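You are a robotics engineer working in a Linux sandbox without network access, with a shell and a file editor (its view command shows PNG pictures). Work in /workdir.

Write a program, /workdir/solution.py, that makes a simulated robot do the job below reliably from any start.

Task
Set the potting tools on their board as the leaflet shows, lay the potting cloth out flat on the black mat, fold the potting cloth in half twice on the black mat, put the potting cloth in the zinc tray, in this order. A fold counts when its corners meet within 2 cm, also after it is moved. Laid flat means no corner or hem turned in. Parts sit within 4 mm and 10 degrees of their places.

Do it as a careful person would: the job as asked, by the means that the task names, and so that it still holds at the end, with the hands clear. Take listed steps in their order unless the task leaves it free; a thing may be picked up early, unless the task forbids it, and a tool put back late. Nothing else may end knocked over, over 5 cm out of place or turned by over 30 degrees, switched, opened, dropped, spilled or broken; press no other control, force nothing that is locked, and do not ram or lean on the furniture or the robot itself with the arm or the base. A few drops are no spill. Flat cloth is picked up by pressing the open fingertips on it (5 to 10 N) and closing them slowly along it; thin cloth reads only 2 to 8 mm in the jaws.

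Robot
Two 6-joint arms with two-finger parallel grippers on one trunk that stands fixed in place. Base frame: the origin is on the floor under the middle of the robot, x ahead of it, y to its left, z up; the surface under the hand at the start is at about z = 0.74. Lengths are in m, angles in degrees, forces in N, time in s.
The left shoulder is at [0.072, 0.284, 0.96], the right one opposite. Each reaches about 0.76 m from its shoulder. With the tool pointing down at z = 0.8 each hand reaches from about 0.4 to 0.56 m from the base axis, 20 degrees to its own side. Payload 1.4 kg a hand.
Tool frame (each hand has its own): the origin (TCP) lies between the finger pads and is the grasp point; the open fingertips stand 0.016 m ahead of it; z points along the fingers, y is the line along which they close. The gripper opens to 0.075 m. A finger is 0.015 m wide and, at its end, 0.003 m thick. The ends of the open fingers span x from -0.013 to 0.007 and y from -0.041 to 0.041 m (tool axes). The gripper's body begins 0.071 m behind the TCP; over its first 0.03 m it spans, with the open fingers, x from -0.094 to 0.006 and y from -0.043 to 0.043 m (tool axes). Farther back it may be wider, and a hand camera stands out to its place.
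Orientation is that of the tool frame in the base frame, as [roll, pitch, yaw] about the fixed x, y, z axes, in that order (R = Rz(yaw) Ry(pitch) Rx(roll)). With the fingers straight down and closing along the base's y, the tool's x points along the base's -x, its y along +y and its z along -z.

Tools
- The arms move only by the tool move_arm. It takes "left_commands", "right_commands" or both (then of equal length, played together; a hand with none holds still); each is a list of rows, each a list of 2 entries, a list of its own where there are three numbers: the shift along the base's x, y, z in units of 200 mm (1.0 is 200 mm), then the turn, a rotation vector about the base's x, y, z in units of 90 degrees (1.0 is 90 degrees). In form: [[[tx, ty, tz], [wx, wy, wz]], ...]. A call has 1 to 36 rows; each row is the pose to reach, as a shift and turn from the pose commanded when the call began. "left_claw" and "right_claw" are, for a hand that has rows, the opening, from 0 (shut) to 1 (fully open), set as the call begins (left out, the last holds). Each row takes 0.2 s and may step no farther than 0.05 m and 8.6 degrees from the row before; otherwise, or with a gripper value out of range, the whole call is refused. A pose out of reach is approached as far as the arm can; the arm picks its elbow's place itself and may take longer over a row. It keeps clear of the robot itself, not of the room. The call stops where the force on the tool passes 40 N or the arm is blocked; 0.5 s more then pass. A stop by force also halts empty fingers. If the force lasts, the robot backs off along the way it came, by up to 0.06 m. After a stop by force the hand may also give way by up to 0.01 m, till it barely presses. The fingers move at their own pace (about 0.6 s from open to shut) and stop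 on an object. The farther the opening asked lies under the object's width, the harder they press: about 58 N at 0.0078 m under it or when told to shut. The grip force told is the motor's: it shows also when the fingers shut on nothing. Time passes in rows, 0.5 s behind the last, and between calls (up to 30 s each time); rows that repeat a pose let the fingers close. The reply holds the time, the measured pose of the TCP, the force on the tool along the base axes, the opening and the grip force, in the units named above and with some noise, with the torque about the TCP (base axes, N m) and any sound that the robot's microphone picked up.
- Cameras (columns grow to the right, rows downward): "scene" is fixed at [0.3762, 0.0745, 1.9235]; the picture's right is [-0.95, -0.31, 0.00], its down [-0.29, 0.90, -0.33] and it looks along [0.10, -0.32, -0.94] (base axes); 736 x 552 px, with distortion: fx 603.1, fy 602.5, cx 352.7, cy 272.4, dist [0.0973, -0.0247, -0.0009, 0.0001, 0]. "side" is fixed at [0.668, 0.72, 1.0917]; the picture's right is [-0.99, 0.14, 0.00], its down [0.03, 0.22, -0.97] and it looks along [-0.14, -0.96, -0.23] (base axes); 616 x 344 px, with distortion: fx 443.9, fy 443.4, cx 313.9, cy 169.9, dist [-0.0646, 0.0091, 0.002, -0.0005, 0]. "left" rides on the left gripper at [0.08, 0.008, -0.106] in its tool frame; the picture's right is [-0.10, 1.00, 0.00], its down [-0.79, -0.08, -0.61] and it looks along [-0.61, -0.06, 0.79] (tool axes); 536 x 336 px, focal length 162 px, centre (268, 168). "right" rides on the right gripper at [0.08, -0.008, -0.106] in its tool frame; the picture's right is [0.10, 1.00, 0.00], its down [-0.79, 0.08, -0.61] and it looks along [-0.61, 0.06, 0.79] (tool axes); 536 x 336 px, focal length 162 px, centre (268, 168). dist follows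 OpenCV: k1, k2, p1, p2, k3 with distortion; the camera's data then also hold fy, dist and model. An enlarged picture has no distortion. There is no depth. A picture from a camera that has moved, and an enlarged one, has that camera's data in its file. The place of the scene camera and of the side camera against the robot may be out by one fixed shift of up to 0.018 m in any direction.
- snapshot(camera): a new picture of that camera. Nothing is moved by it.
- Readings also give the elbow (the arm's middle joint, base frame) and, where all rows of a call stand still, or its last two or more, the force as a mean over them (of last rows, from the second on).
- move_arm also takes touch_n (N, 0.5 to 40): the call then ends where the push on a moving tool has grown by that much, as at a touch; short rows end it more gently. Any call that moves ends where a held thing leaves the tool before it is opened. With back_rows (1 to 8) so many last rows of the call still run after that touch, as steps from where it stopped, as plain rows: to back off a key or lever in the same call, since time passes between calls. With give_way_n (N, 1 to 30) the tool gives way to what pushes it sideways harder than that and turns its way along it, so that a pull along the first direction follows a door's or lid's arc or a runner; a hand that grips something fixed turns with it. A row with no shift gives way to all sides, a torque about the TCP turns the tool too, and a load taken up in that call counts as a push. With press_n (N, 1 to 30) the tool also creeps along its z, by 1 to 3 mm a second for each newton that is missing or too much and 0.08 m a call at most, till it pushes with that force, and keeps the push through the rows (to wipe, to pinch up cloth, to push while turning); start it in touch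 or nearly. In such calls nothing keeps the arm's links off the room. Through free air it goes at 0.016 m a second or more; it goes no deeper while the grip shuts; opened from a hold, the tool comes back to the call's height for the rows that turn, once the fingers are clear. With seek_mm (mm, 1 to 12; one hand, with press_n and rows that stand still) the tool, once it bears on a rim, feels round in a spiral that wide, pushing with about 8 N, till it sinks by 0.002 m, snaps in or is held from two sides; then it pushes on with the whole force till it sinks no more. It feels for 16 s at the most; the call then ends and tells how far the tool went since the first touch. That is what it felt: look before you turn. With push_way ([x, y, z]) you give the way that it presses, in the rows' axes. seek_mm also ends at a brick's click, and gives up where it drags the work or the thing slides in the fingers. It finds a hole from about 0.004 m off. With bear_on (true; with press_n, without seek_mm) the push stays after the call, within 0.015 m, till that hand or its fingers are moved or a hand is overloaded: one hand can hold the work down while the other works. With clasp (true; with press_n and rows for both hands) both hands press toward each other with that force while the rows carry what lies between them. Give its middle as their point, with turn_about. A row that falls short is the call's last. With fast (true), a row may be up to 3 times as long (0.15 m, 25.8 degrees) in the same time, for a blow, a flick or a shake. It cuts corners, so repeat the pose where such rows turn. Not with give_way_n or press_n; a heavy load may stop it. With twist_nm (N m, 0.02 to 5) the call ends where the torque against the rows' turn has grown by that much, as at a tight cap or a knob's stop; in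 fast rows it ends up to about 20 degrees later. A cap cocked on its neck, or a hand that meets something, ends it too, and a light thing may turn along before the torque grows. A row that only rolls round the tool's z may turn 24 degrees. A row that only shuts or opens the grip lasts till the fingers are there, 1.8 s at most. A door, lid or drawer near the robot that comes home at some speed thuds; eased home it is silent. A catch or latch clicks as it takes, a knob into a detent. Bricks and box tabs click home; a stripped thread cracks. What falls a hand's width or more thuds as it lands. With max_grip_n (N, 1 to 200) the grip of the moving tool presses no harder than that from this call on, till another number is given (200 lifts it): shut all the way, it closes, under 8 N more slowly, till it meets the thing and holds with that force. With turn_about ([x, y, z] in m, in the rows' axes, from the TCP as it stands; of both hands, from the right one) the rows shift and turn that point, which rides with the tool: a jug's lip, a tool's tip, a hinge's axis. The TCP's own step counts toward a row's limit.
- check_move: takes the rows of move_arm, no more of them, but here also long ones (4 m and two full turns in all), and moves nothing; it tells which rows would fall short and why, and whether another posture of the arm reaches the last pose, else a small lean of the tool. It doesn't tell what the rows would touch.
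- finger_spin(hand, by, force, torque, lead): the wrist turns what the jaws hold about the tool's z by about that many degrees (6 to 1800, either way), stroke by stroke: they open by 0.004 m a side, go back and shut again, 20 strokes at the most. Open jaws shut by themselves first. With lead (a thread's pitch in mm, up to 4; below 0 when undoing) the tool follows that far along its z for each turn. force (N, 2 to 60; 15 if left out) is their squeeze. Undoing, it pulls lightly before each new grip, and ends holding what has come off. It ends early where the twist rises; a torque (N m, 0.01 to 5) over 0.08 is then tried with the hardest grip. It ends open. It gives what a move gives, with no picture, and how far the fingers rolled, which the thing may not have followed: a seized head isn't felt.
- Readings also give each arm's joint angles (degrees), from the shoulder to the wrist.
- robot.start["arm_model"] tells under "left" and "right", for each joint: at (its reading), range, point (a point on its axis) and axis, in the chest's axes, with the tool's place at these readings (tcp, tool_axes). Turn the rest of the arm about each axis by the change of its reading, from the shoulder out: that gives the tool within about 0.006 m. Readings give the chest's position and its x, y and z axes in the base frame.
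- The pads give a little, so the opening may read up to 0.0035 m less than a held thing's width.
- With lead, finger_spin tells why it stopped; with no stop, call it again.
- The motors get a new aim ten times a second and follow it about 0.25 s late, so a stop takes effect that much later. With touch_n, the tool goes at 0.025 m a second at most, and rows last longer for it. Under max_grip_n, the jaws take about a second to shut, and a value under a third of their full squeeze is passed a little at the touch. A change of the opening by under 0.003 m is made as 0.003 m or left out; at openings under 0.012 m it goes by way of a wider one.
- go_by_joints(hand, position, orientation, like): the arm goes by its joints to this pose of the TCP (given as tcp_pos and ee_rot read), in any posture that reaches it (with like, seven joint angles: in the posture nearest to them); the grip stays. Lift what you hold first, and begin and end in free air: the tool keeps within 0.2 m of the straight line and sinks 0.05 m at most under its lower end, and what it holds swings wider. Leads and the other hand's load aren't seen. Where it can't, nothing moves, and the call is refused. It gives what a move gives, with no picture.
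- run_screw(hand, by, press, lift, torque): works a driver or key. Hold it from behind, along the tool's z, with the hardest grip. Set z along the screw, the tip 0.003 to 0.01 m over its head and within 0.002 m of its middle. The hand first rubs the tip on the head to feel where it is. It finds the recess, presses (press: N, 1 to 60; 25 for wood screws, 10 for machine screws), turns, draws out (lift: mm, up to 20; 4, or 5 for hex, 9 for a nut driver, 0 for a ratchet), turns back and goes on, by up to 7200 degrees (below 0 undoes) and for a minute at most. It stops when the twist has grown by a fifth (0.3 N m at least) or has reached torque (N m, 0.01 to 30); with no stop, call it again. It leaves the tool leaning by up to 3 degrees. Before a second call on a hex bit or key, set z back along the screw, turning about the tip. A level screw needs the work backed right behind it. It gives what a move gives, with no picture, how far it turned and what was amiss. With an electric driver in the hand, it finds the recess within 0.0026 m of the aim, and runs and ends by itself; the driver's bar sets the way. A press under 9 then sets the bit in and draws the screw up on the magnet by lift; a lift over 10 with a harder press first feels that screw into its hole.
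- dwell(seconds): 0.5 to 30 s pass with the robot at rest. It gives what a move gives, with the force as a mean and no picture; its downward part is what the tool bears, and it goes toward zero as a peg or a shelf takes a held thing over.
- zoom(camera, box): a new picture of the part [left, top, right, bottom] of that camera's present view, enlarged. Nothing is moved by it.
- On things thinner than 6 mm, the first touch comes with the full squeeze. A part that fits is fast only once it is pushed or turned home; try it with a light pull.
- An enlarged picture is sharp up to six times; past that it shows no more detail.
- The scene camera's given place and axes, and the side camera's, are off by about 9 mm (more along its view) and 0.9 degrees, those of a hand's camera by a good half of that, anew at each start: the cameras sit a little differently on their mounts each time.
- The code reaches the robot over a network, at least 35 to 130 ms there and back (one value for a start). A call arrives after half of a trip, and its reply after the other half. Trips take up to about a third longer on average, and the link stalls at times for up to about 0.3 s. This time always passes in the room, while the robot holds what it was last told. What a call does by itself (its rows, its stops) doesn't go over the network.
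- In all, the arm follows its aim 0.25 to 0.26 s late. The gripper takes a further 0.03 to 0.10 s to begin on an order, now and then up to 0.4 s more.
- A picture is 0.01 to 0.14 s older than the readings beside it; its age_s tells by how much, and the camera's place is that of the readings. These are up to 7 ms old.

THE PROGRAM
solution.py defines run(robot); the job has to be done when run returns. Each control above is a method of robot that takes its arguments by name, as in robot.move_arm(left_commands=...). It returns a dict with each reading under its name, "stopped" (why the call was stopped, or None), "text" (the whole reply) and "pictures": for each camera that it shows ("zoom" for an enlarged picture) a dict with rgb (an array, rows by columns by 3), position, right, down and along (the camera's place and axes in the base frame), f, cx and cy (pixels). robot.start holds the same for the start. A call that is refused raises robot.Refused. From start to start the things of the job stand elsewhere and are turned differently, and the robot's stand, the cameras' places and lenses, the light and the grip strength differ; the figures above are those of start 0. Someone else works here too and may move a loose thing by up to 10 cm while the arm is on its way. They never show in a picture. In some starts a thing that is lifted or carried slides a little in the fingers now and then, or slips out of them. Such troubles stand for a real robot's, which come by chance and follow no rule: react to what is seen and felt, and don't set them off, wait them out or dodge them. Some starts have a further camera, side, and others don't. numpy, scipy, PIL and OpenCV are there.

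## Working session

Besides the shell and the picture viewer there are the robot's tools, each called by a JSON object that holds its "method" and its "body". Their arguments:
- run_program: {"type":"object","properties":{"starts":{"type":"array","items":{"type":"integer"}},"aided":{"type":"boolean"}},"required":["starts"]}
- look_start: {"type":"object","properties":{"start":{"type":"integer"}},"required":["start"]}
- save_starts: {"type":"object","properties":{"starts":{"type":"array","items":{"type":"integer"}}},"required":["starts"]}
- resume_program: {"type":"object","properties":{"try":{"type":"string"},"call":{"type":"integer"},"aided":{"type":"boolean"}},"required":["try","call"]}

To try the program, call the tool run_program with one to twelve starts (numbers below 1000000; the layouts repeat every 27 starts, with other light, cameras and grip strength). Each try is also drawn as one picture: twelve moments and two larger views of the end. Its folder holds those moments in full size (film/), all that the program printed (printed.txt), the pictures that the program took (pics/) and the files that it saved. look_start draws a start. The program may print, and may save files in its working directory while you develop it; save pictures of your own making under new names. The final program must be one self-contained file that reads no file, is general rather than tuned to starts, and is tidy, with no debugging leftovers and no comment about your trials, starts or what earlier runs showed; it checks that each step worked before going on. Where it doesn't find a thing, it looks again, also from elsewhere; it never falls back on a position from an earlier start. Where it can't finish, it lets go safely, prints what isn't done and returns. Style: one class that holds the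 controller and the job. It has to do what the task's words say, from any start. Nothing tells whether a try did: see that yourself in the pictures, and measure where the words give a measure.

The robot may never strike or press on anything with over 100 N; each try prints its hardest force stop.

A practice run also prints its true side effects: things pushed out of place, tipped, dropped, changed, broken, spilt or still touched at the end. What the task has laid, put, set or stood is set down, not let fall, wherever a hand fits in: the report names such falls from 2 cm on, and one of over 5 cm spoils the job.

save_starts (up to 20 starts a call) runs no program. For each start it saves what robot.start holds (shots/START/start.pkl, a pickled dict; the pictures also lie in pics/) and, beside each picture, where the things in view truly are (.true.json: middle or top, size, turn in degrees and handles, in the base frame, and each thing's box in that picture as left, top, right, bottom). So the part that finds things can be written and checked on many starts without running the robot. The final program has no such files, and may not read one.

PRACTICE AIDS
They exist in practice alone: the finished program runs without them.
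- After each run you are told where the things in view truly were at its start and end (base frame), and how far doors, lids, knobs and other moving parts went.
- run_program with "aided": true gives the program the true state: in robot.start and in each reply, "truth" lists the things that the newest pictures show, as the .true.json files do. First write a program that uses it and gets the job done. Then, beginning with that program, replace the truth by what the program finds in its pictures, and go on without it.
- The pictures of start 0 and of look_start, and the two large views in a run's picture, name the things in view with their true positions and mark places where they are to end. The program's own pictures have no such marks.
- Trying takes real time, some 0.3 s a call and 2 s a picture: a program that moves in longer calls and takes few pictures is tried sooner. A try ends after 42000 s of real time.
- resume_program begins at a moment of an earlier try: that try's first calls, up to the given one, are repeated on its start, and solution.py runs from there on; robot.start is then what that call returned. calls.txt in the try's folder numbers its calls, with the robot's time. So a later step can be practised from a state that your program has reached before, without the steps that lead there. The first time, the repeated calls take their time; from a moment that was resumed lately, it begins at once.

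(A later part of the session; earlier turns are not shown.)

{"method": "run_program", "body": {"starts": [62,58,81,114,100,106,98,94], "aided": true}}

```text
start 62: the program ran to its end; ended at 1804 s after 1087 calls; force stops 0; side effects: potting cloth is still touched; picture: runs/087_start62/film.png
truly, at the start (base frame, m): tool board middle [0.191, 0.478, 0.751], turned -102.0 degrees; red mini spade middle [0.574, -0.119, 0.754], turned 36.0 degrees; yellow mini rake middle [0.479, 0.012, 0.756], turned 36.0 degrees; blue mini brush middle [0.604, -0.164, 0.754], turned 36.0 degrees; purple mini dibber middle [0.51, -0.032, 0.755], turned 36.0 degrees; white mini fork middle [0.543, -0.074, 0.754], turned 36.0 degrees; squeeze bottle middle [0.671, -0.029, 0.808], turned -54.0 degrees; air blower middle [0.714, -0.089, 0.8], turned -54.0 degrees; sealed powder tub middle [0.628, 0.031, 0.769], turned -54.0 degrees; twine spool middle [0.584, 0.091, 0.771], turned -54.0 degrees; potting cloth middle [0.408, 0.239, 0.766], its own corners [[0.274, 0.225, 0.743], [0.392, 0.233, 0.743], [0.561, 0.218, 0.743], [0.351, 0.25, 0.77]], 19% lying open; black mat top [0.379, 0.238, 0.742], turned -45.0 degrees; kit tray top [0.58, -0.048, 0.745], turned -54.0 degrees; leaflet middle [0.364, 0.732, 0.873], turned -45.0 degrees
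truly, at the end (base frame, m): tool board middle [0.14, 0.56, 0.751], turned -104.0 degrees; red mini spade middle [-0.006, 0.602, 0.763], turned -104.0 degrees; yellow mini rake middle [0.034, 0.592, 0.765], turned -104.0 degrees; blue mini brush middle [0.074, 0.583, 0.764], turned -104.0 degrees; purple mini dibber middle [0.113, 0.572, 0.764], turned -104.0 degrees; white mini fork middle [0.152, 0.562, 0.764], turned -104.0 degrees; squeeze bottle middle [0.281, 0.567, 0.813], turned -109.0 degrees; air blower middle [0.261, 0.488, 0.806], turned -104.0 degrees; sealed powder tub middle [0.213, 0.585, 0.773], turned -114.0 degrees; twine spool middle [0.193, 0.502, 0.774], turned -105.0 degrees; potting cloth middle [0.542, 0.143, 0.749], its own corners [[0.508, 0.272, 0.743], [0.654, 0.332, 0.741], [0.351, 0.155, 0.743], [0.403, -0.018, 0.743]], 52% lying open; black mat top [0.379, 0.238, 0.742], turned -45.0 degrees; kit tray top [0.622, -0.154, 0.744], turned -54.0 degrees; zinc tray middle [0.622, -0.154, 0.748], turned -54.0 degrees

start 58: the program ran to its end; ended at 2435 s after 1493 calls; force stops 0; side effects: none; picture: runs/087_start58/film.png
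truly, at the start (base frame, m): tool board middle [0.463, 0.447, 0.751], turned 4.0 degrees; red mini spade middle [0.459, -0.204, 0.754], turned -76.0 degrees; yellow mini rake middle [0.616, -0.163, 0.756], turned -76.0 degrees; blue mini brush middle [0.406, -0.216, 0.754], turned -76.0 degrees; purple mini dibber middle [0.563, -0.176, 0.755], turned -76.0 degrees; white mini fork middle [0.512, -0.191, 0.755], turned -76.0 degrees; squeeze bottle middle [0.508, -0.327, 0.808], turned -166.0 degrees; air blower middle [0.437, -0.345, 0.8], turned -166.0 degrees; sealed powder tub middle [0.58, -0.308, 0.768], turned -166.0 degrees; twine spool middle [0.651, -0.289, 0.77], turned -166.0 degrees; potting cloth middle [0.575, 0.129, 0.765], its own corners [[0.484, 0.213, 0.751], [0.563, 0.134, 0.743], [0.667, 0.026, 0.743], [0.54, 0.199, 0.773]], 20% lying open; black mat top [0.536, 0.1, 0.742], turned -90.0 degrees; kit tray top [0.523, -0.235, 0.745], turned -166.0 degrees; zinc tray middle [0.523, -0.235, 0.749], turned -166.0 degrees
truly, at the end (base frame, m): tool board middle [0.461, 0.485, 0.751], turned 4.0 degrees; red mini spade middle [0.467, 0.338, 0.765], turned 4.0 degrees; yellow mini rake middle [0.461, 0.375, 0.766], turned 4.0 degrees; blue mini brush middle [0.458, 0.417, 0.764], turned 5.0 degrees; purple mini dibber middle [0.457, 0.457, 0.764], turned 4.0 degrees; white mini fork middle [0.456, 0.497, 0.764], turned 4.0 degrees; squeeze bottle middle [0.41, 0.617, 0.811], turned 6.0 degrees; air blower middle [0.495, 0.626, 0.804], turned 5.0 degrees; sealed powder tub middle [0.414, 0.547, 0.772], turned 5.0 degrees; twine spool middle [0.499, 0.555, 0.774], turned 8.0 degrees; potting cloth middle [0.521, 0.092, 0.743], its own corners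 [[0.698, -0.102, 0.745], [0.713, 0.273, 0.749], [0.344, 0.283, 0.743], [0.332, -0.085, 0.752]], 100% lying open; black mat top [0.536, 0.1, 0.742], turned -90.0 degrees; kit tray top [0.539, -0.337, 0.744], turned -166.0 degrees

start 81: the program ran to its end; ended at 704 s after 501 calls; force stops 0; side effects: none; picture: runs/087_start81/film.png
truly, at the start (base frame, m): tool board middle [0.71, -0.031, 0.75], turned -32.0 degrees; red mini spade middle [0.221, -0.808, 0.753], turned 48.0 degrees; yellow mini rake middle [0.099, -0.701, 0.754], turned 48.0 degrees; blue mini brush middle [0.259, -0.846, 0.753], turned 48.0 degrees; purple mini dibber middle [0.139, -0.737, 0.753], turned 48.0 degrees; white mini fork middle [0.181, -0.772, 0.753], turned 48.0 degrees; squeeze bottle middle [0.295, -0.7, 0.807], turned -42.0 degrees; air blower middle [0.35, -0.749, 0.8], turned -42.0 degrees; sealed powder tub middle [0.24, -0.65, 0.767], turned -42.0 degrees; twine spool middle [0.185, -0.601, 0.769], turned -42.0 degrees; potting cloth middle [0.306, -0.308, 0.765], its own corners [[0.324, -0.184, 0.75], [0.304, -0.301, 0.743], [0.292, -0.449, 0.743], [0.31, -0.214, 0.779]], 21% lying open; black mat top [0.379, -0.308, 0.742], turned -135.0 degrees; kit tray top [0.211, -0.738, 0.744], turned -42.0 degrees; zinc tray middle [0.211, -0.738, 0.748], turned -42.0 degrees
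truly, at the end (base frame, m): tool board middle [0.693, 0.005, 0.75], turned -30.0 degrees; red mini spade middle [0.613, -0.12, 0.763], turned -30.0 degrees; yellow mini rake middle [0.632, -0.085, 0.764], turned -30.0 degrees; blue mini brush middle [0.651, -0.05, 0.763], turned -30.0 degrees; purple mini dibber middle [0.671, -0.017, 0.763], turned -31.0 degrees; white mini fork middle [0.693, 0.018, 0.763], turned -30.0 degrees; squeeze bottle middle [0.295, -0.7, 0.807], turned -42.0 degrees; air blower middle [0.796, 0.102, 0.804], turned -27.0 degrees; sealed powder tub middle [0.24, -0.65, 0.767], turned -42.0 degrees; twine spool middle [0.761, 0.042, 0.773], turned -20.0 degrees; potting cloth middle [0.306, -0.308, 0.765], its own corners [[0.324, -0.184, 0.75], [0.304, -0.301, 0.743], [0.292, -0.449, 0.743], [0.31, -0.214, 0.779]], 21% lying open; black mat top [0.379, -0.308, 0.742], turned -135.0 degrees; kit tray top [0.211, -0.738, 0.744], turned -42.0 degrees; zinc tray middle [0.211, -0.738, 0.748], turned -42.0 degrees

start 114: the program ran to its end; ended at 1784 s after 1139 calls; force stops 0; side effects: none; picture: runs/087_start114/film.png
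truly, at the start (base frame, m): tool board middle [0.202, 0.525, 0.751], turned -40.0 degrees; red mini spade middle [0.477, 0.034, 0.755], turned -43.0 degrees; yellow mini rake middle [0.587, 0.152, 0.756], turned -43.0 degrees; blue mini brush middle [0.438, -0.004, 0.755], turned -43.0 degrees; purple mini dibber middle [0.55, 0.113, 0.755], turned -43.0 degrees; white mini fork middle [0.514, 0.072, 0.755], turned -43.0 degrees; squeeze bottle middle [0.583, -0.044, 0.808], turned -133.0 degrees; air blower middle [0.532, -0.098, 0.801], turned -133.0 degrees; sealed powder tub middle [0.634, 0.01, 0.768], turned -133.0 degrees; twine spool middle [0.685, 0.064, 0.77], turned -133.0 degrees; potting cloth middle [0.408, 0.31, 0.766], its own corners [[0.274, 0.296, 0.743], [0.392, 0.304, 0.743], [0.561, 0.289, 0.743], [0.351, 0.321, 0.77]], 19% lying open; black mat top [0.379, 0.308, 0.742], turned -45.0 degrees; kit tray top [0.547, 0.042, 0.745], turned -133.0 degrees; zinc tray middle [0.547, 0.042, 0.749], turned -133.0 degrees
truly, at the end (base frame, m): tool board middle [0.147, 0.581, 0.75], turned -43.0 degrees; red mini spade middle [0.042, 0.477, 0.763], turned -43.0 degrees; yellow mini rake middle [0.069, 0.507, 0.764], turned -43.0 degrees; blue mini brush middle [0.093, 0.537, 0.763], turned -44.0 degrees; purple mini dibber middle [0.121, 0.565, 0.763], turned -44.0 degrees; white mini fork middle [0.15, 0.594, 0.763], turned -44.0 degrees; squeeze bottle middle [0.209, 0.709, 0.811], turned -42.0 degrees; air blower middle [0.269, 0.651, 0.804], turned -41.0 degrees; sealed powder tub middle [0.163, 0.66, 0.772], turned -43.0 degrees; twine spool middle [0.222, 0.6, 0.773], turned -39.0 degrees; potting cloth middle [0.402, 0.327, 0.746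], its own corners [[0.19, 0.314, 0.743], [0.276, 0.257, 0.744], [0.618, 0.333, 0.743], [0.517, 0.489, 0.743]], 65% lying open; black mat top [0.379, 0.308, 0.742], turned -45.0 degrees; kit tray top [0.596, -0.017, 0.744], turned -136.0 degrees; leaflet middle [0.326, 0.829, 0.873], turned -43.0 degrees

start 100: the program ran to its end; ended at 1638 s after 1047 calls; force stops 1, the hardest at 52 N; side effects: none; picture: runs/087_start100/film.png
truly, at the start (base frame, m): tool board middle [0.506, 0.334, 0.752], turned -40.0 degrees; red mini spade middle [0.587, -0.391, 0.754], turned 59.0 degrees; yellow mini rake middle [0.447, -0.308, 0.756], turned 59.0 degrees; blue mini brush middle [0.632, -0.42, 0.754], turned 59.0 degrees; purple mini dibber middle [0.493, -0.336, 0.754], turned 59.0 degrees; white mini fork middle [0.54, -0.362, 0.754], turned 59.0 degrees; squeeze bottle middle [0.639, -0.27, 0.808], turned -31.0 degrees; air blower middle [0.703, -0.308, 0.801], turned -31.0 degrees; sealed powder tub middle [0.576, -0.232, 0.769], turned -31.0 degrees; twine spool middle [0.512, -0.194, 0.771], turned -31.0 degrees; potting cloth middle [0.507, 0.031, 0.766], its own corners [[0.403, 0.115, 0.743], [0.492, 0.038, 0.743], [0.601, -0.092, 0.743], [0.475, 0.079, 0.77]], 19% lying open; black mat top [0.486, 0.05, 0.742], turned -90.0 degrees; kit tray top [0.564, -0.324, 0.745], turned -31.0 degrees; zinc tray middle [0.564, -0.324, 0.749], turned -31.0 degrees
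truly, at the end (base frame, m): tool board middle [0.542, 0.35, 0.751], turned -40.0 degrees; red mini spade middle [0.44, 0.241, 0.765], turned -40.0 degrees; yellow mini rake middle [0.464, 0.271, 0.766], turned -40.0 degrees; blue mini brush middle [0.489, 0.302, 0.765], turned -40.0 degrees; purple mini dibber middle [0.515, 0.332, 0.765], turned -40.0 degrees; white mini fork middle [0.542, 0.361, 0.764], turned -40.0 degrees; squeeze bottle middle [0.597, 0.482, 0.811], turned -32.0 degrees; air blower middle [0.661, 0.428, 0.805], turned -38.0 degrees; sealed powder tub middle [0.551, 0.428, 0.772], turned -37.0 degrees; twine spool middle [0.615, 0.375, 0.774], turned -63.0 degrees; potting cloth middle [0.561, -0.33, 0.748], its own corners [[0.533, -0.207, 0.747], [0.538, -0.213, 0.751], [0.546, -0.207, 0.751], [0.544, -0.206, 0.747]], 27% lying open; black mat top [0.486, 0.05, 0.742], turned -90.0 degrees; kit tray top [0.564, -0.326, 0.745], turned -31.0 degrees

start 106: the program ran to its end; ended at 895 s after 660 calls; force stops 0; side effects: none; picture: runs/087_start106/film.png
truly, at the start (base frame, m): tool board middle [0.403, 0.68, 0.75], turned -60.0 degrees; red mini spade middle [0.622, -0.174, 0.754], turned 124.0 degrees; yellow mini rake middle [0.488, -0.265, 0.755], turned 125.0 degrees; blue mini brush middle [0.668, -0.145, 0.754], turned 124.0 degrees; purple mini dibber middle [0.534, -0.235, 0.754], turned 124.0 degrees; white mini fork middle [0.577, -0.204, 0.754], turned 124.0 degrees; squeeze bottle middle [0.536, -0.075, 0.808], turned 34.0 degrees; air blower middle [0.597, -0.034, 0.802], turned 34.0 degrees; sealed powder tub middle [0.474, -0.116, 0.769], turned 34.0 degrees; twine spool middle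 [0.413, -0.157, 0.77], turned 34.0 degrees; potting cloth middle [0.411, 0.271, 0.766], its own corners [[0.296, 0.319, 0.745], [0.404, 0.267, 0.743], [0.534, 0.191, 0.743], [0.336, 0.323, 0.762]], 19% lying open; black mat top [0.386, 0.25, 0.742], turned -90.0 degrees; kit tray top [0.552, -0.166, 0.745], turned 34.0 degrees; zinc tray middle [0.552, -0.166, 0.749], turned 34.0 degrees
truly, at the end (base frame, m): tool board middle [0.402, 0.679, 0.75], turned -60.0 degrees; red mini spade middle [0.27, 0.612, 0.763], turned -60.0 degrees; yellow mini rake middle [0.694, 0.213, 0.749], turned -94.0 degrees; blue mini brush middle [0.339, 0.653, 0.763], turned -60.0 degrees; purple mini dibber middle [0.374, 0.673, 0.763], turned -60.0 degrees; white mini fork middle [0.41, 0.69, 0.763], turned -60.0 degrees; squeeze bottle middle [0.501, 0.783, 0.811], turned -57.0 degrees; air blower middle [0.541, 0.712, 0.804], turned -61.0 degrees; sealed powder tub middle [0.44, 0.749, 0.772], turned -60.0 degrees; twine spool middle [0.481, 0.676, 0.773], turned -57.0 degrees; potting cloth middle [0.411, 0.271, 0.766], its own corners [[0.296, 0.319, 0.745], [0.404, 0.267, 0.743], [0.534, 0.191, 0.743], [0.336, 0.323, 0.762]], 19% lying open; kit tray top [0.553, -0.166, 0.745], turned 34.0 degrees

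start 98: the program ran to its end; ended at 1828 s after 1115 calls; force stops 0; side effects: none; picture: runs/087_start98/film.png
truly, at the start (base frame, m): tool board middle [0.461, 0.298, 0.751], turned -112.0 degrees; red mini spade middle [0.61, -0.527, 0.753], turned 103.0 degrees; yellow mini rake middle [0.453, -0.564, 0.754], turned 103.0 degrees; blue mini brush middle [0.663, -0.517, 0.753], turned 103.0 degrees; purple mini dibber middle [0.505, -0.552, 0.753], turned 103.0 degrees; white mini fork middle [0.558, -0.538, 0.753], turned 103.0 degrees; squeeze bottle middle [0.565, -0.403, 0.807], turned 13.0 degrees; air blower middle [0.637, -0.387, 0.8], turned 13.0 degrees; sealed powder tub middle [0.493, -0.42, 0.767], turned 13.0 degrees; twine spool middle [0.421, -0.436, 0.769], turned 13.0 degrees; potting cloth middle [0.507, -0.035, 0.765], its own corners [[0.425, 0.06, 0.743], [0.491, -0.026, 0.743], [0.563, -0.165, 0.743], [0.447, 0.042, 0.751]], 19% lying open; black mat top [0.486, -0.05, 0.742], turned -90.0 degrees; kit tray top [0.548, -0.494, 0.744], turned 13.0 degrees; zinc tray middle [0.548, -0.494, 0.748], turned 13.0 degrees
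truly, at the end (base frame, m): tool board middle [0.473, 0.311, 0.751], turned -112.0 degrees; red mini spade middle [0.334, 0.374, 0.764], turned -112.0 degrees; yellow mini rake middle [0.373, 0.36, 0.765], turned -112.0 degrees; blue mini brush middle [0.409, 0.346, 0.764], turned -112.0 degrees; purple mini dibber middle [0.446, 0.33, 0.764], turned -112.0 degrees; white mini fork middle [0.482, 0.313, 0.764], turned -112.0 degrees; squeeze bottle middle [0.614, 0.298, 0.812], turned -110.0 degrees; air blower middle [0.581, 0.221, 0.806], turned -113.0 degrees; sealed powder tub middle [0.548, 0.325, 0.772], turned -113.0 degrees; twine spool middle [0.519, 0.248, 0.774], turned -113.0 degrees; potting cloth middle [0.537, -0.484, 0.747], its own corners [[0.547, -0.358, 0.752], [0.539, -0.359, 0.752], [0.535, -0.362, 0.745], [0.547, -0.36, 0.75]], 27% lying open; black mat top [0.486, -0.05, 0.742], turned -90.0 degrees; kit tray top [0.548, -0.494, 0.744], turned 13.0 degrees

start 94: the program ran to its end; ended at 1905 s after 1223 calls; force stops 0; side effects: none; picture: runs/087_start94/film.png
truly, at the start (base frame, m): tool board middle [0.419, 0.427, 0.75], turned -46.0 degrees; red mini spade middle [0.375, -0.384, 0.754], turned -20.0 degrees; yellow mini rake middle [0.428, -0.231, 0.756], turned -20.0 degrees; blue mini brush middle [0.355, -0.434, 0.754], turned -19.0 degrees; purple mini dibber middle [0.409, -0.282, 0.755], turned -20.0 degrees; white mini fork middle [0.393, -0.334, 0.754], turned -20.0 degrees; squeeze bottle middle [0.503, -0.412, 0.808], turned -110.0 degrees; air blower middle [0.479, -0.482, 0.8], turned -110.0 degrees; sealed powder tub middle [0.528, -0.342, 0.769], turned -110.0 degrees; twine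 spool middle [0.553, -0.273, 0.771], turned -110.0 degrees; potting cloth middle [0.432, 0.008, 0.764], its own corners [[0.34, 0.112, 0.747], [0.425, 0.008, 0.743], [0.529, -0.088, 0.743], [0.39, 0.084, 0.769]], 22% lying open; black mat top [0.436, 0.0, 0.742], turned -90.0 degrees; kit tray top [0.436, -0.349, 0.745], turned -110.0 degrees; zinc tray middle [0.436, -0.349, 0.749], turned -110.0 degrees
truly, at the end (base frame, m): tool board middle [0.418, 0.427, 0.75], turned -46.0 degrees; red mini spade middle [0.307, 0.327, 0.763], turned -46.0 degrees; yellow mini rake middle [0.335, 0.356, 0.764], turned -45.0 degrees; blue mini brush middle [0.362, 0.384, 0.763], turned -46.0 degrees; purple mini dibber middle [0.391, 0.411, 0.763], turned -45.0 degrees; white mini fork middle [0.422, 0.439, 0.763], turned -46.0 degrees; squeeze bottle middle [0.488, 0.552, 0.811], turned -51.0 degrees; air blower middle [0.544, 0.494, 0.804], turned -47.0 degrees; sealed powder tub middle [0.437, 0.505, 0.772], turned -48.0 degrees; twine spool middle [0.494, 0.445, 0.773], turned -51.0 degrees; potting cloth middle [0.533, -0.002, 0.746], its own corners [[0.618, 0.185, 0.745], [0.377, 0.168, 0.757], [0.369, -0.19, 0.753], [0.614, -0.184, 0.745]], 77% lying open; black mat top [0.436, 0.0, 0.742], turned -90.0 degrees; kit tray top [0.402, -0.444, 0.744], turned -110.0 degrees; leaflet middle [0.777, 0.318, 0.873], turned -91.0 degrees
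```

```bash
cd /workdir; for s in 81; do echo == $s; grep -v "board share" runs/087_start$s/dev.txt | cut -c1-150 | grep -i "bottle\|tub\|survey\|calib\|UNDONE" | head -50; done; echo; grep -v "board share" runs/087_start106/dev.txt | cut -c1-170 | sed -n '/MOVE yellow/,$p' | head -70
```

```text
== 81
survey 0.84
calib 2.7
   seek squeeze bottle 0.77 True err [-1 -2  1] -1 tilt 0
   seek powder tub 0.85 True err [-1 -2  1] -1 tilt 0
MOVE squeeze bottle None t 214 
===== squeeze bottle False TRUE [  55.3 -964.7   -4.8] -20 tilt 0
MOVE squeeze bottle None t 214 
===== squeeze bottle False TRUE [  55.3 -964.7   -4.8] -20 tilt 0
MOVE squeeze bottle None t 214 
===== squeeze bottle False TRUE [  55.3 -964.7   -4.8] -20 tilt 0
MOVE squeeze bottle None t 214 
===== squeeze bottle False TRUE [  55.3 -964.7   -4.8] -20 tilt 0
MOVE squeeze bottle None t 214 
===== squeeze bottle False TRUE [  55.3 -964.7   -4.8] -20 tilt 0
MOVE powder tub None t 293 
===== powder tub False TRUE [ -14.4 -869.    -5.3] -20 tilt 0
MOVE powder tub None t 293 
===== powder tub False TRUE [ -14.4 -869.    -5.3] -20 tilt 0
MOVE powder tub None t 293 
===== powder tub False TRUE [ -14.4 -869.    -5.3] -20 tilt 0
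MOVE powder tub None t 293 
===== powder tub False TRUE [ -14.4 -869.    -5.3] -20 tilt 0
MOVE powder tub None t 293 
===== powder tub False TRUE [ -14.4 -869.    -5.3] -20 tilt 0
MOVE squeeze bottle None t 442 
===== squeeze bottle False TRUE [  55.3 -964.7   -4.8] -20 tilt 0
MOVE powder tub None t 668 
===== powder tub False TRUE [ -14.4 -869.    -5.3] -20 tilt 0
MOVE squeeze bottle None t 668 
===== squeeze bottle False TRUE [  55.3 -964.7   -4.8] -20 tilt 0
MOVE powder tub None t 668 
===== powder tub False TRUE [ -14.4 -869.    -5.3] -20 tilt 0
UNDONE ['setting the tools on their board', 'laying out and folding the cloth and putting it in the tray']

MOVE yellow rake right relay cost 3.9 lean -0 h 0.801 to [ 0.3  -0.08] t 692 
   look right 0.80 0.75 [-0.5 -3.6 -0.5] err [-1 -9  0] -1 tilt 0
   floor 5.7 of 12.0 [-3.9, 0.4, 5.3]
   grip right 0.0172 [[0.8, -0.7, -0.8], [0.1, 0.1, -0.1]]
   in hand 0.89 0.72 [[-0.5, -0.4, -2.5], [-0.0, 0.8, 0.4]] err [2 0 2] -0 tilt 1
   down [[-2.0, -2.7, -2.2], [-0.2, 0.4, -0.1]] [0.8, 0.1, 3.3]
MOVE yellow rake left seat cost 1.9 lean -0 h 0.828 to [0.29 0.66] t 724 
   look left 0.87 0.73 [-1.5 -3.7 -0.4] err [ 3 -3  2] 0 tilt 0
   floor 4.3 of 12.0 [1.1, 1.7, 9.8]
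   grip left 0.0172 [[-0.6, 0.5, 0.2], [0.2, -0.1, -0.0]]
   [stop] 538 stopped in row 24 (left hand): the held thing left the tool; the comma
   LOST 0.0
===== yellow rake False TRUE [563.5 146.6 -17.8] -34 tilt 179
   seek yellow rake 0.94 True err [ 3 -4  4] -0 tilt 179
MOVE red spade right relay cost 4.2 lean -16 h 0.802 to [ 0.27 -0.14] t 761 
   look right 0.78 0.74 [ 1.1 -3.3 -0.1] err [ 0 -8 -1] -1 tilt 0
   floor 4.6 of 12.0 [-6.0, -2.1, 1.3]
   grip right 0.0174 [[1.8, 3.5, -1.0], [-0.4, -0.1, 0.2]]
   in hand 0.84 0.75 [[3.0, 0.1, -3.8], [0.0, 1.4, 0.4]] err [-1 -3  2] -0 tilt 6
   down [[5.0, 0.7, -1.0], [0.9, -0.8, -0.7]] [-0.6, -0.4, 1.0]
MOVE red spade left seat cost 1.3 lean 8 h 0.856 to [0.26 0.64] t 801 
   look left 0.91 0.84 [ 7.3 -2.1 -0.8] err [ 0 -6  1] -1 tilt 0
   floor 3.3 of 12.0 [-2.1, 4.5, 4.8]
   grip left 0.0172 [[-0.4, -0.2, 1.2], [0.1, -0.3, 0.2]]
   in hand 0.91 0.82 [[0.9, -0.1, -1.5], [0.0, 1.6, 0.1]] err [3 0 3] -1 tilt 1
   seat 0.95 187 [-0.   0.2  0.1 -2.8  1.9  0.1] sd [0.2 0.4 0.7]
   down [[-0.1, -0.9, 1.8], [-0.1, 0.1, -0.1]] [-0.1, -0.8, 5.5]
   seat 0.93 222 [ 0.1  0.1 -0.3 -0.4  1.7  1. ] sd [0.2 0.4 0.7]
   sits 0.92 0.84 [[-1.1, 0.9, 0.1], [-0.3, -0.4, 0.4]] TRUE [-0.6  0.7 -0.8] 0 tilt 2
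===== red spade True TRUE [-0.6  0.7 -0.8] 0 tilt 2
   tray moved [-2.5  2.5]
   seek yellow rake 0.93 True err [ 3 -4  4] -1 tilt 179
MOVE yellow rake None t 849 
===== yellow rake False TRUE [563.5 146.6 -17.8] -34 tilt 179
   tray moved [ 2.5 -2.5]
   seek yellow rake 0.92 True err [ 3 -6  4] -0 tilt 179
   stay white fork 0.67 [-3.  7. -0.] 0 err [3 4 1] -1 tilt 0
MOVE white fork left seat cost 4.3 lean -8 h 0.802 to [0.4  0.72] t 849 
   look left 0.88 0.77 [-0.2 -4.2 -1.1] err [ 3 -1  0] -1 tilt 0
   floor -2.8 of 7.5 [-1.4, -2.3, 5.6]
   grip left 0.0174 [[-0.6, 1.7, -0.9], [-0.2, -0.1, 0.2]]
   in hand 0.64 0.55 [[-0.6, 0.2, 0.0], [-0.0, -0.2, -0.0]] err [ 7 -3  4] -1 tilt 6
   seat 0.91 131 [ 0.1  0.2  0.  -1.1  0.2  0.1] sd [0.9 1.1 0.4]
   down [[0.6, 0.8, 3.2], [0.4, -0.2, 0.0]] [-0.3, 0.4, 3.1]
   seat 0.91 233 [ 0.2  0.2 -0.2 -0.6 -1.   0.8] sd [0.5 0.3 0.5]
   sits 0.85 0.70 [[0.4, 0.9, 0.0], [-0.2, 0.3, 0.1]] TRUE [ 0.5  1.4 -0.8] 0 tilt 0
===== white fork True TRUE [ 0.5  1.4 -0.8] 0 tilt 0
   seek yellow rake 0.93 True err [ 3 -4  4] -0 tilt 179
MOVE yellow rake None t 887 
===== yellow rake False TRUE [562.6 147.1 -17.8] -34 tilt 179
   seek yellow rake 0.91 True err [ 3 -6  4] -0 tilt 179
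MOVE yellow rake None t 887 
===== yellow rake False TRUE [562.6 147.1 -17.8] -34 tilt 179
   tray moved [-2.5  2.5]
   seek yellow rake 0.93 True err [ 3 -4  4] -0 tilt 179
MOVE yellow rake None t 887 
===== yellow rake False TRUE [562.6 147.1 -17.8] -34 tilt 179
   tray moved [ 2.5 -2.5]
   seek yellow rake 0.91 True err [ 3 -6  4] -0 tilt 179
MOVE yellow rake None t 887 
===== yellow rake False TRUE [562.6 147.1 -17.8] -34 tilt 179
   seek yellow rake 0.94 True err [ 3 -4  4] -1 tilt 179
MOVE yellow rake None t 887 
===== yellow rake False TRUE [562.6 147.1 -17.8] -34 tilt 179
   tray moved [-2.5  2.5]
UNDONE ['setting the tools on their board', 'laying out and folding the cloth and putting it in the tray']
END ['[-0.1  0.9 -0.8] -1 tilt 0', '[ 2.4  1.7 -0.8] 3 tilt 0', '[ 1.1  0.9 -0.8] 3 tilt 0', '[ 1.4  1.9 -0.3] 0 tilt 0', '[ 0.5  1.4 -0.8] 0 tilt 0', '[-0.8  1.8 -0.8] 0
real {'go_by_joints': 1, 'move_arm': 574, 'snapshot': 32, 'zoom': 93} cpu 51
```

```bash
cd /workdir; cat > t126.py <<'E'
exec(open('t115.py').read().split('\nif __name__')[0])
j,t=setup(0);j.board=flat_pose(.693,.005,BOARD_Z,math.radians(-30));it=KIT[1];j.poses[KIT[0].name]=j.board@KIT[0].seat
ground(j);P=j.poses[it.name];seat=j.board@it.seat;print(P[:3,3],seat[:3,3])
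for it in KIT[1:4]:
  P=j.poses[it.name];seat=j.board@it.seat
  for h in HANDS:
    a,A=j.best_tilts(h,it,P,it.grasps);b,B=j.best_tilts(h,it,seat,it.grasps,90)
    print(h,'take',(a<50).sum(),a.min().round(1),'give',np.nonzero(b<50)[0],b.min().round(1))
  print(j.plan_move(it) is not None)
it=KIT[1];seat=j.board@it.seat;h='left'
T=seat@it.grasps;s,r=j.pose_quality(h,T,it.opening,(it.name,'table','right','board'))
for k in np.nonzero(s>.03)[0]:
    o=[]
    for X in (T[k],T[k]@STAND_OFF,j.hover_over(h,T[k]),j.eased(h,(pose(p=.04*UP)@T[k])[None],it.sway)[0]):
        q,sl=j.angles_for(h,X[None]);b=hand_balls(it.opening);L,lr=arm_balls(h,q)
        d={n:min(least_distance(p,placed(X[None],b[:,:3]),b[:,3])[0],least_distance(p,L,lr)[0]) for n,p in {**j.furniture(),**j.item_solids()}.items() if n not in(it.name,'board')};n=min(d,key=d.get)
        o.append('%.2f %s %.0f'%(sl[0],n,d[n]*1e3))
    print(k,o)
E
python t126.py; grep -v "board share\|seek" runs/087_start81/dev.txt | cut -c1-150 | head -20
```

```text
[ 0.295 -0.699  0.805] [0.7238 0.1443 0.8098]
left take 0 173.6 give [ 8 17 26] 1.6
right take 102 0.0 give [] 160.2
True
left take 0 166.2 give [] 157.8
right take 95 0.0 give [] 159.3
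False
left take 0 169.8 give [  7  16  25 214] 2.6
right take 48 0.1 give [] 157.2
True
8 ['0.28 tray 50', '0.82 tray 50', '0.72 tray 50', '0.19 tray 50']
17 ['0.39 air blower 44', '0.91 tray 50', '0.82 tray 50', '0.33 air blower 48']
26 ['0.33 air blower 36', '0.85 tray 50', '0.76 tray 50', '0.25 air blower 41']
survey 0.84
calib 2.7
   seat 0.52 190 [ 0.1 -0.1  0.1  0.4  3.9 -2.4] sd [3.  2.1 0.9]
   pull left [-130.   81.    0.] cost 0.3 lean 44
   rim 0.0191 [ 3.  -7.5  3. ]
   haul left [-130.   81.    0.] miss 8.8 [  2.7   0.    0.    4.  -10.8   0. ] [7.8, 5.3, 0.0]
   stay white fork 0.82 [-5. -5. -0.] 0 err [-7 -7  0] 0 tilt 0
MOVE air blower right relay cost 9.3 lean 24 h 0.825 to [ 0.5  -0.22] t 136 
   look right 0.64 0.44 [ 1.2 -3.5  2.6] err [ 0 -6  3] -1 tilt 0
   grip right 0.0428 [[-1.8, 0.5, -0.7], [0.1, -0.3, -0.1]]
   in hand 0.71 0.49 [[-5.7, 0.8, 3.2], [-0.3, -1.7, 0.0]] err [ 3 -1  2] -2 tilt 1
   down [[-0.9, -0.7, 0.9], [0.2, 0.4, -0.3]] [-1.1, -0.5, 6.0]
MOVE air blower left seat cost 5.0 lean 52 h 0.851 to [0.69 0.18] t 170 
   look left 0.87 0.78 [-0.8  2.2  3.5] err [ 3 -1  3] -2 tilt 0
   grip left 0.041 [[-3.3, 0.3, -3.4], [0.2, -0.3, -0.2]]
   in hand 0.71 0.52 [[-2.3, 0.0, 0.2], [0.0, -2.1, 0.0]] err [-2 -1  0] -2 tilt 1
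   seat 0.88 246 [ 0.6  0.1  0.1 -2.9  2.  -2. ] sd [1.2 0.7 0.4]
   down [[0.8, -1.7, -0.0], [-0.1, -0.4, -0.4]] [-0.4, 0.8, 2.5]
   seat 0.87 334 [ 0.6  0.1  0.2 -2.4  4.9 -3.3] sd [1.5 0.9 0.5]
   sits 0.82 0.73 [[-0.1, 1.9, 1.6], [0.1, -0.3, 0.0]] TRUE [ 1.4  1.9 -0.8] 2 tilt 0
```

```bash
cd /workdir; ls runs/087_start81/film | tr '\n' ' '; python -c "
from PIL import Image
import glob
f=sorted(glob.glob('runs/087_start81/pics/*_scene.png'))[-1];print(f)
im=Image.open(f);im.resize((1104,828)).save('tmp/m.png')"
```

```text
00_0s.png 01_48s.png 02_113s.png 03_165s.png 04_219s.png 05_295s.png 06_378s.png 07_442s.png 08_517s.png 09_628s.png 10_673s.png 11_704s.png runs/087_start81/pics/543_scene.png
```

View /workdir/tmp/m.png

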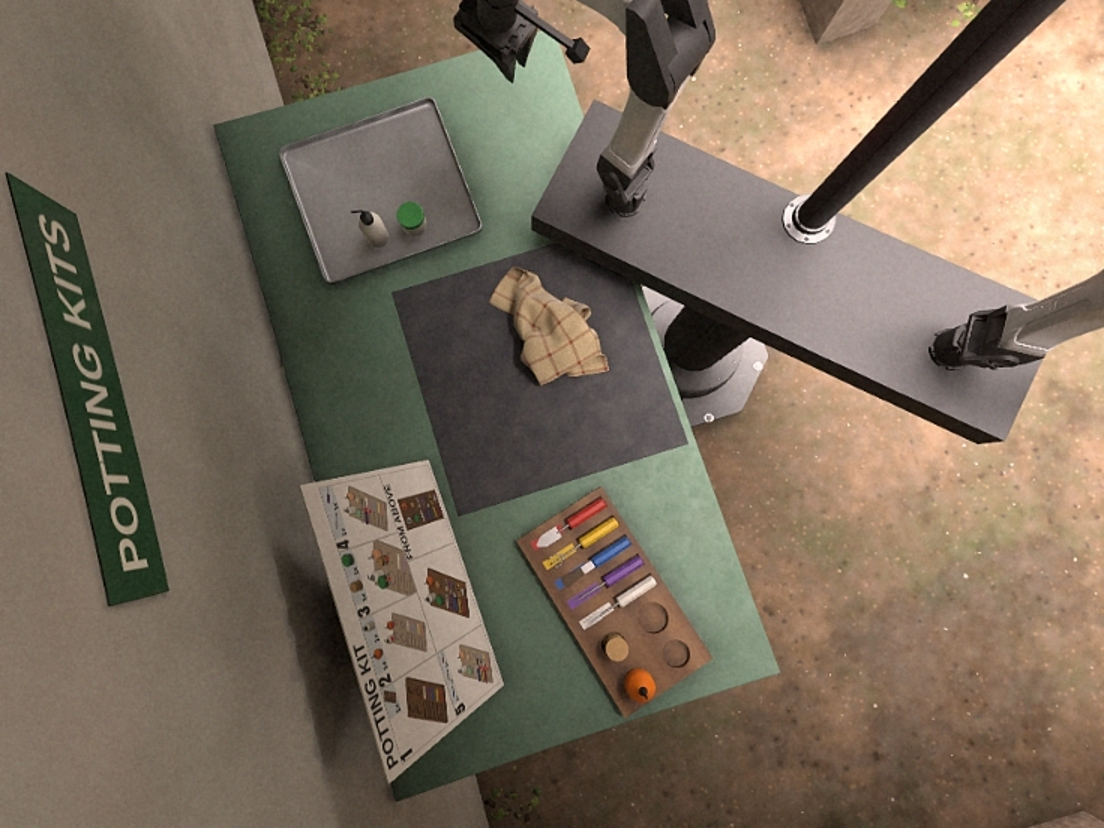

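```bash
cd /workdir; grep "MOVE" runs/087_start81/dev.txt | grep -v None | cut -c1-100; ls runs/087_start81/pics/*_scene.png | sed 's/.*\///' | tr '\n' ' '; cat > t127.py <<'E'
exec(open('t115.py').read().split('\nif __name__')[0])
j,t=setup(0);j.board=flat_pose(.583,.048,BOARD_Z,math.radians(-30));it=KIT[1];j.poses[KIT[0].name]=j.board@KIT[0].seat
ground(j);m=j.plan_move(it);print(m and dev_move(m))
fs=sorted(glob.glob('runs/087_start81/pics/*_scene.png'))
def pic(f):
    c=load(f);return cover(develop(c,colour_gain(load(fs[0]).rgb)),j.robot_mask(c,'scene'))
j.picture=lambda *a:pic(fs[1]);keep=j.mat,j.board,j.tray;j.survey();M=keep[0]@inverse(j.mat);print(j.mat[:3,3],keep[0][:3,3])
c=pic(fs[5]);c.T=shifted(j.scene_pose,(keep[0]-j.mat)[:3,3]);j.mat,j.board,j.tray=keep;heap=j.heap;j.look_at_cloth=lambda:None;j.map_ground(c);j.heap=heap
m=j.plan_move(it);print(m and dev_move(m))
im=c.rgb.copy();G=box_grid(j.mat[:2,3],(.6,.6),.01,MAT_Z);dots(im,project(c,G[j.ground.room.ravel()>0]));dots(im,project(c,G[j.ground.room.ravel()>.035]),(255,0,0));save('tmp/m.png',cv2.resize(im,None,fx=1.5,fy=1.5))
E
python t127.py
```

```text
MOVE air blower right relay cost 9.3 lean 24 h 0.825 to [ 0.5  -0.22] t 136 
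MOVE air blower left seat cost 5.0 lean 52 h 0.851 to [0.69 0.18] t 170 
MOVE twine spool right relay cost 7.0 lean 12 h 0.815 to [ 0.5  -0.19] t 214 
MOVE twine spool left seat cost 4.0 lean 47 h 0.814 to [0.66 0.12] t 251 
MOVE white fork right relay cost 13.2 lean 8 h 0.856 to [ 0.47 -0.25] t 293 
MOVE white fork right seat cost 8.9 lean 40 h 0.828 to [0.56 0.09] t 341 
MOVE purple dibber right seat cost 8.0 lean -16 h 0.829 to [0.55 0.06] t 386 
MOVE blue brush right relay cost 8.7 lean -8 h 0.802 to [ 0.47 -0.25] t 442 
MOVE blue brush right seat cost 3.6 lean 32 h 0.802 to [0.53 0.02] t 481 
MOVE yellow rake right relay cost 5.8 lean 8 h 0.855 to [ 0.47 -0.25] t 517 
MOVE yellow rake right seat cost 2.1 lean 16 h 0.802 to [ 0.52 -0.02] t 552 
MOVE red spade right relay cost 6.2 lean -8 h 0.802 to [ 0.47 -0.25] t 596 
MOVE red spade right seat cost 1.3 lean 8 h 0.802 to [ 0.5  -0.05] t 632 
000_scene.png 005_scene.png 058_scene.png 095_scene.png 096_scene.png 153_scene.png 157_scene.png 161_scene.png 165_scene.png 169_scene.png 173_scene.png 222_scene.png 226_scene.png 230_scene.png 234_scene.png 238_scene.png 242_scene.png 303_scene.png 342_scene.png 346_scene.png 399_scene.png 455_scene.png 509_scene.png 513_scene.png 517_scene.png 521_scene.png 525_scene.png 542_scene.png 543_scene.png right relay cost 3.5 lean 12 h 0.840 to [ 0.38 -0.13]
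[ 0.3691 -0.2931  0.742 ] [ 0.379 -0.308  0.742]
right relay cost 8.5 lean 12 h 0.858 to [ 0.44 -0.22]
```

View /workdir/tmp/m.png

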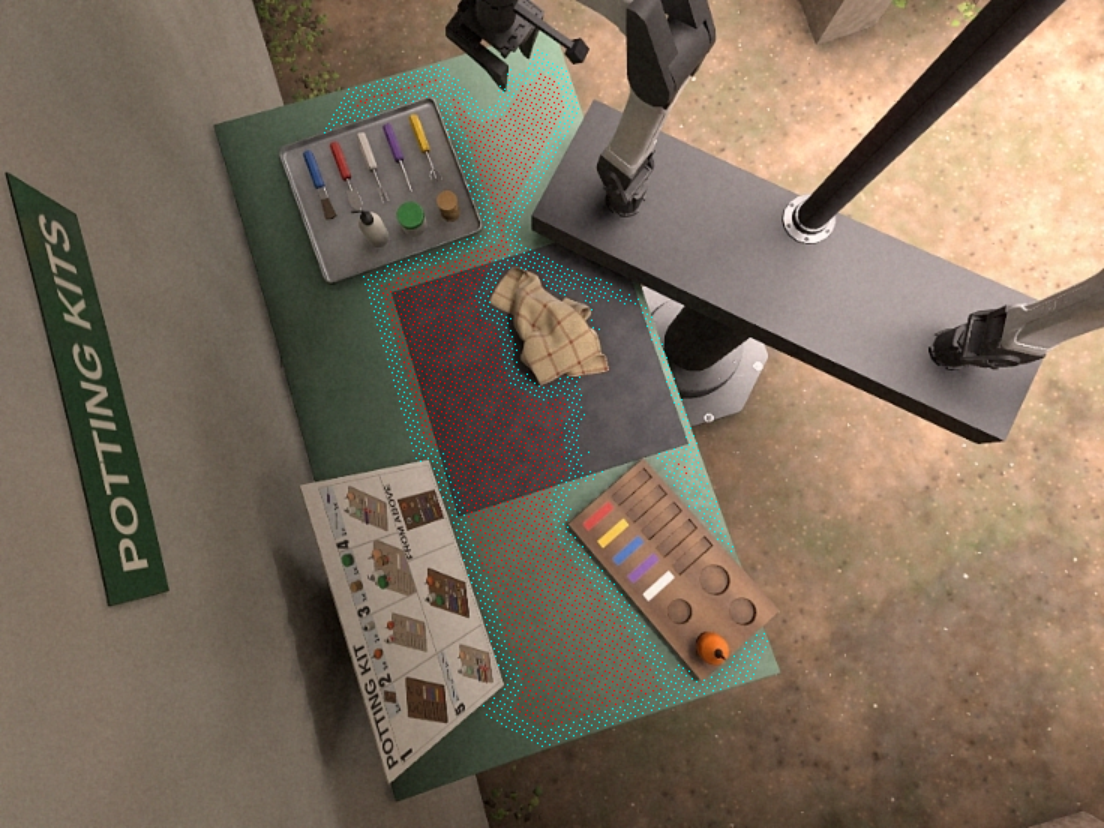

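```bash
cd /workdir; grep -n "def likeness" -B22 -A22 src/b_vision.py; grep -n "def develop" -A12 src/b_vision.py; grep -n '"mat"' src/*
```

```text
23-}
24-
25-
26-def colour_gain(rgb):
27-    """Per-channel gain that brings the table's green to its usual value, or None where too little table shows."""
28-    f = np.maximum(cv2.blur(rgb.astype(np.float32), (3, 3)), 1)
29-    red, green, blue = f.transpose(2, 0, 1)
30-    table = (np.abs(green ** 2 / (red * blue) - 1.55) < 0.33) & (np.abs(np.log(red / blue)) < 0.4) & (green > 50)
31-    return TABLE_GREEN / np.median(f[table], 0) if table.mean() > 0.01 else None
32-
33-
34-def develop(cam, gain):
35-    """Adds the balanced picture and its logarithmic colour coordinates to a camera."""
36-    raw = cv2.GaussianBlur(cam.rgb.astype(np.float32), (0, 0), 0.6)
37-    burnt = np.clip((raw.max(2, keepdims=True) - 235) / 20, 0, 1) * (raw.min(2, keepdims=True) > 225)
38-    cam.image = (raw * (gain * (1 - burnt) + gain.mean() * burnt)).astype(np.float32)
39-    logs = np.log(cam.image + 8)
40-    cam.tones = np.dstack([logs[..., 0] - logs[..., 1], logs[..., 2] - logs[..., 1], logs[..., 1]])
41-    cam.maps = {}
42-    return cam
43-
44-
45:def likeness(cam, colour):
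46-    """How much each pixel has this colour (0 to 1); several colours may be joined by '+'."""
47-    if colour not in cam.maps:
48-        if "+" in colour:
49-            cam.maps[colour] = np.max([likeness(cam, c) for c in colour.split("+")], 0)
50-        else:
51-            *ranges, soft = COLOURS[colour]
52-            inside = [np.minimum(cam.tones[..., i] - low, high - cam.tones[..., i]) / s
53-                      for i, ((low, high), s) in enumerate(zip(ranges, (soft, soft, 0.25)))]
54-            cam.maps[colour] = np.clip(np.min(inside, 0) + 0.5, 0, 1).astype(np.float32)
55-    return cam.maps[colour]
56-
57-
58-def box_outline(middle, half, step, corner=0.0015):
59-    """Points on a level rectangle's sides with their outward normals."""
60-    points, normals = [], []
61-    for axis, sign in itertools.product((0, 1), (1, -1)):
62-        reach = half[1 - axis] - corner
63-        along = np.linspace(-reach, reach, max(2, int(2 * reach / step) + 1))
64-        p, n = np.zeros((len(along), 3)), np.zeros((len(along), 3))
65-        p[:, axis], p[:, 1 - axis], n[:, axis] = sign * half[axis], along, sign
66-        points.append(p + [middle[0], middle[1], 0])
67-        normals.append(n)
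34:def develop(cam, gain):
35-    """Adds the balanced picture and its logarithmic colour coordinates to a camera."""
36-    raw = cv2.GaussianBlur(cam.rgb.astype(np.float32), (0, 0), 0.6)
37-    burnt = np.clip((raw.max(2, keepdims=True) - 235) / 20, 0, 1) * (raw.min(2, keepdims=True) > 225)
38-    cam.image = (raw * (gain * (1 - burnt) + gain.mean() * burnt)).astype(np.float32)
39-    logs = np.log(cam.image + 8)
40-    cam.tones = np.dstack([logs[..., 0] - logs[..., 1], logs[..., 2] - logs[..., 1], logs[..., 1]])
41-    cam.maps = {}
42-    return cam
43-
44-
45-def likeness(cam, colour):
46-    """How much each pixel has this colour (0 to 1); several colours may be joined by '+'."""
src/b_vision.py:9:    "mat": ((-0.05, 0.13), (-0.06, 0.16), (3.3, 4.72), 0.05),
src/b_vision.py:216:MAT_EDGES = [edge(*box_outline((0, 0), MAT_HALF, 0.008), "mat", "table")]
src/b_vision.py:218:MAT_PATTERN = [(box_outline((0, 0), MAT_HALF - 0.02, 0.03)[0], "mat", 1.0),
src/k_items.py:47:        bare = np.maximum(sample(likeness(cam, "mat"), pixels) * on_mat, sample(likeness(cam, "table"), pixels)) > 0.4
```

```bash
cd /workdir; sed -n 5,23p src/b_vision.py; cat > t128.py <<'E'
exec(open('dev.py').read())
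seen=set()
fs=sorted(glob.glob('runs/*/pics/000_scene.png'))[::-1]+sorted(glob.glob('shots/*/pics/*scene.png'))
for f in fs:
    s=f.split('/')[1].split('start')[-1]
    if s in seen: continue
    seen.add(s);c=load(f);cover(develop(c,colour_gain(c.rgb)),np.zeros(c.rgb.shape[:2],np.uint8));M=find_mat(c)[0]
    if M is None: print(s,'no mat');continue
    t=sample(c.tones,project(c,apply(M,box_grid((0,0),(.2,.2),.01)))[None])[0];m=(np.abs(t[:,0])<.2)&(t[:,1]>-.12)&(t[:,2]<5)&(t[:,2]>3.9)
    l=sample(likeness(c,'mat'),project(c,apply(M,box_grid((0,0),(.2,.2),.01)))[None])[0]
    if (l[m]>.4).mean()<.88: print(s,'%.2f'%(l[m]>.4).mean(),np.percentile(t[m],[8,50,92],axis=0).T.round(2).tolist())
E
timeout 500 python t128.py
```

```text
TABLE_GREEN = np.array([105.0, 128.0, 110.0])
# Ranges of log(red / green), log(blue / green) and log(green), with the softness of the first two.
COLOURS = {
    "table": ((-0.32, -0.09), (-0.30, -0.04), (3.6, 9.0), 0.06),
    "mat": ((-0.05, 0.13), (-0.06, 0.16), (3.3, 4.72), 0.05),
    "zinc": ((-0.04, 0.12), (-0.08, 0.12), (4.55, 9.0), 0.05),
    "white": ((-0.07, 0.14), (-0.15, 0.10), (5.05, 9.0), 0.05),
    "pale": ((-0.10, 0.18), (-0.22, 0.12), (4.6, 9.0), 0.06),
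    "grey": ((-0.10, 0.18), (-0.22, 0.14), (3.7, 9.0), 0.06),
    "wood": ((0.17, 0.48), (-0.45, -0.09), (3.6, 5.15), 0.06),
    "red": ((0.65, 2.2), (-0.42, 0.20), (2.6, 5.1), 0.15),
    "orange": ((0.40, 1.3), (-2.2, -0.55), (3.0, 9.0), 0.15),
    "yellow": ((-0.10, 0.36), (-2.5, -0.55), (3.6, 9.0), 0.12),
    "green": ((-2.0, -0.33), (-1.6, -0.28), (2.8, 9.0), 0.1),
    "blue": ((-1.4, -0.1), (0.2, 1.1), (3.2, 9.0), 0.12),
    "purple": ((0.22, 0.9), (0.42, 1.4), (3.0, 9.0), 0.15),
    "tan": ((0.11, 0.42), (-0.75, -0.24), (3.0, 9.0), 0.06),
    "black": ((-0.18, 0.25), (-0.25, 0.25), (0.0, 4.3), 0.1),
}
106 0.78 [[-0.01, 0.01, 0.04], [-0.0, 0.04, 0.06], [4.04, 4.44, 4.81]]
3 0.84 [[0.01, 0.02, 0.04], [-0.0, 0.03, 0.05], [4.25, 4.53, 4.82]]
```

```bash
cd /workdir; cat >> t127.py <<'E'
for u in ([440,270],[420,220],[330,290],[290,220]): print(c.tones[u[1],u[0]])
E
python t127.py | tail -4
```

```text
[-0.0025  0.0629  4.9762]
[0.0203 0.0793 4.9078]
[0.0047 0.0534 4.5104]
[-0.0143  0.0435  4.4833]
```

```bash
cd /workdir; for s in 62 114; do echo == $s; sed -n '/STAGE items\|stage items/,$p' runs/087_start$s/dev.txt | cut -c1-130 | head -75; done
```

```text
== 62
== 114
```

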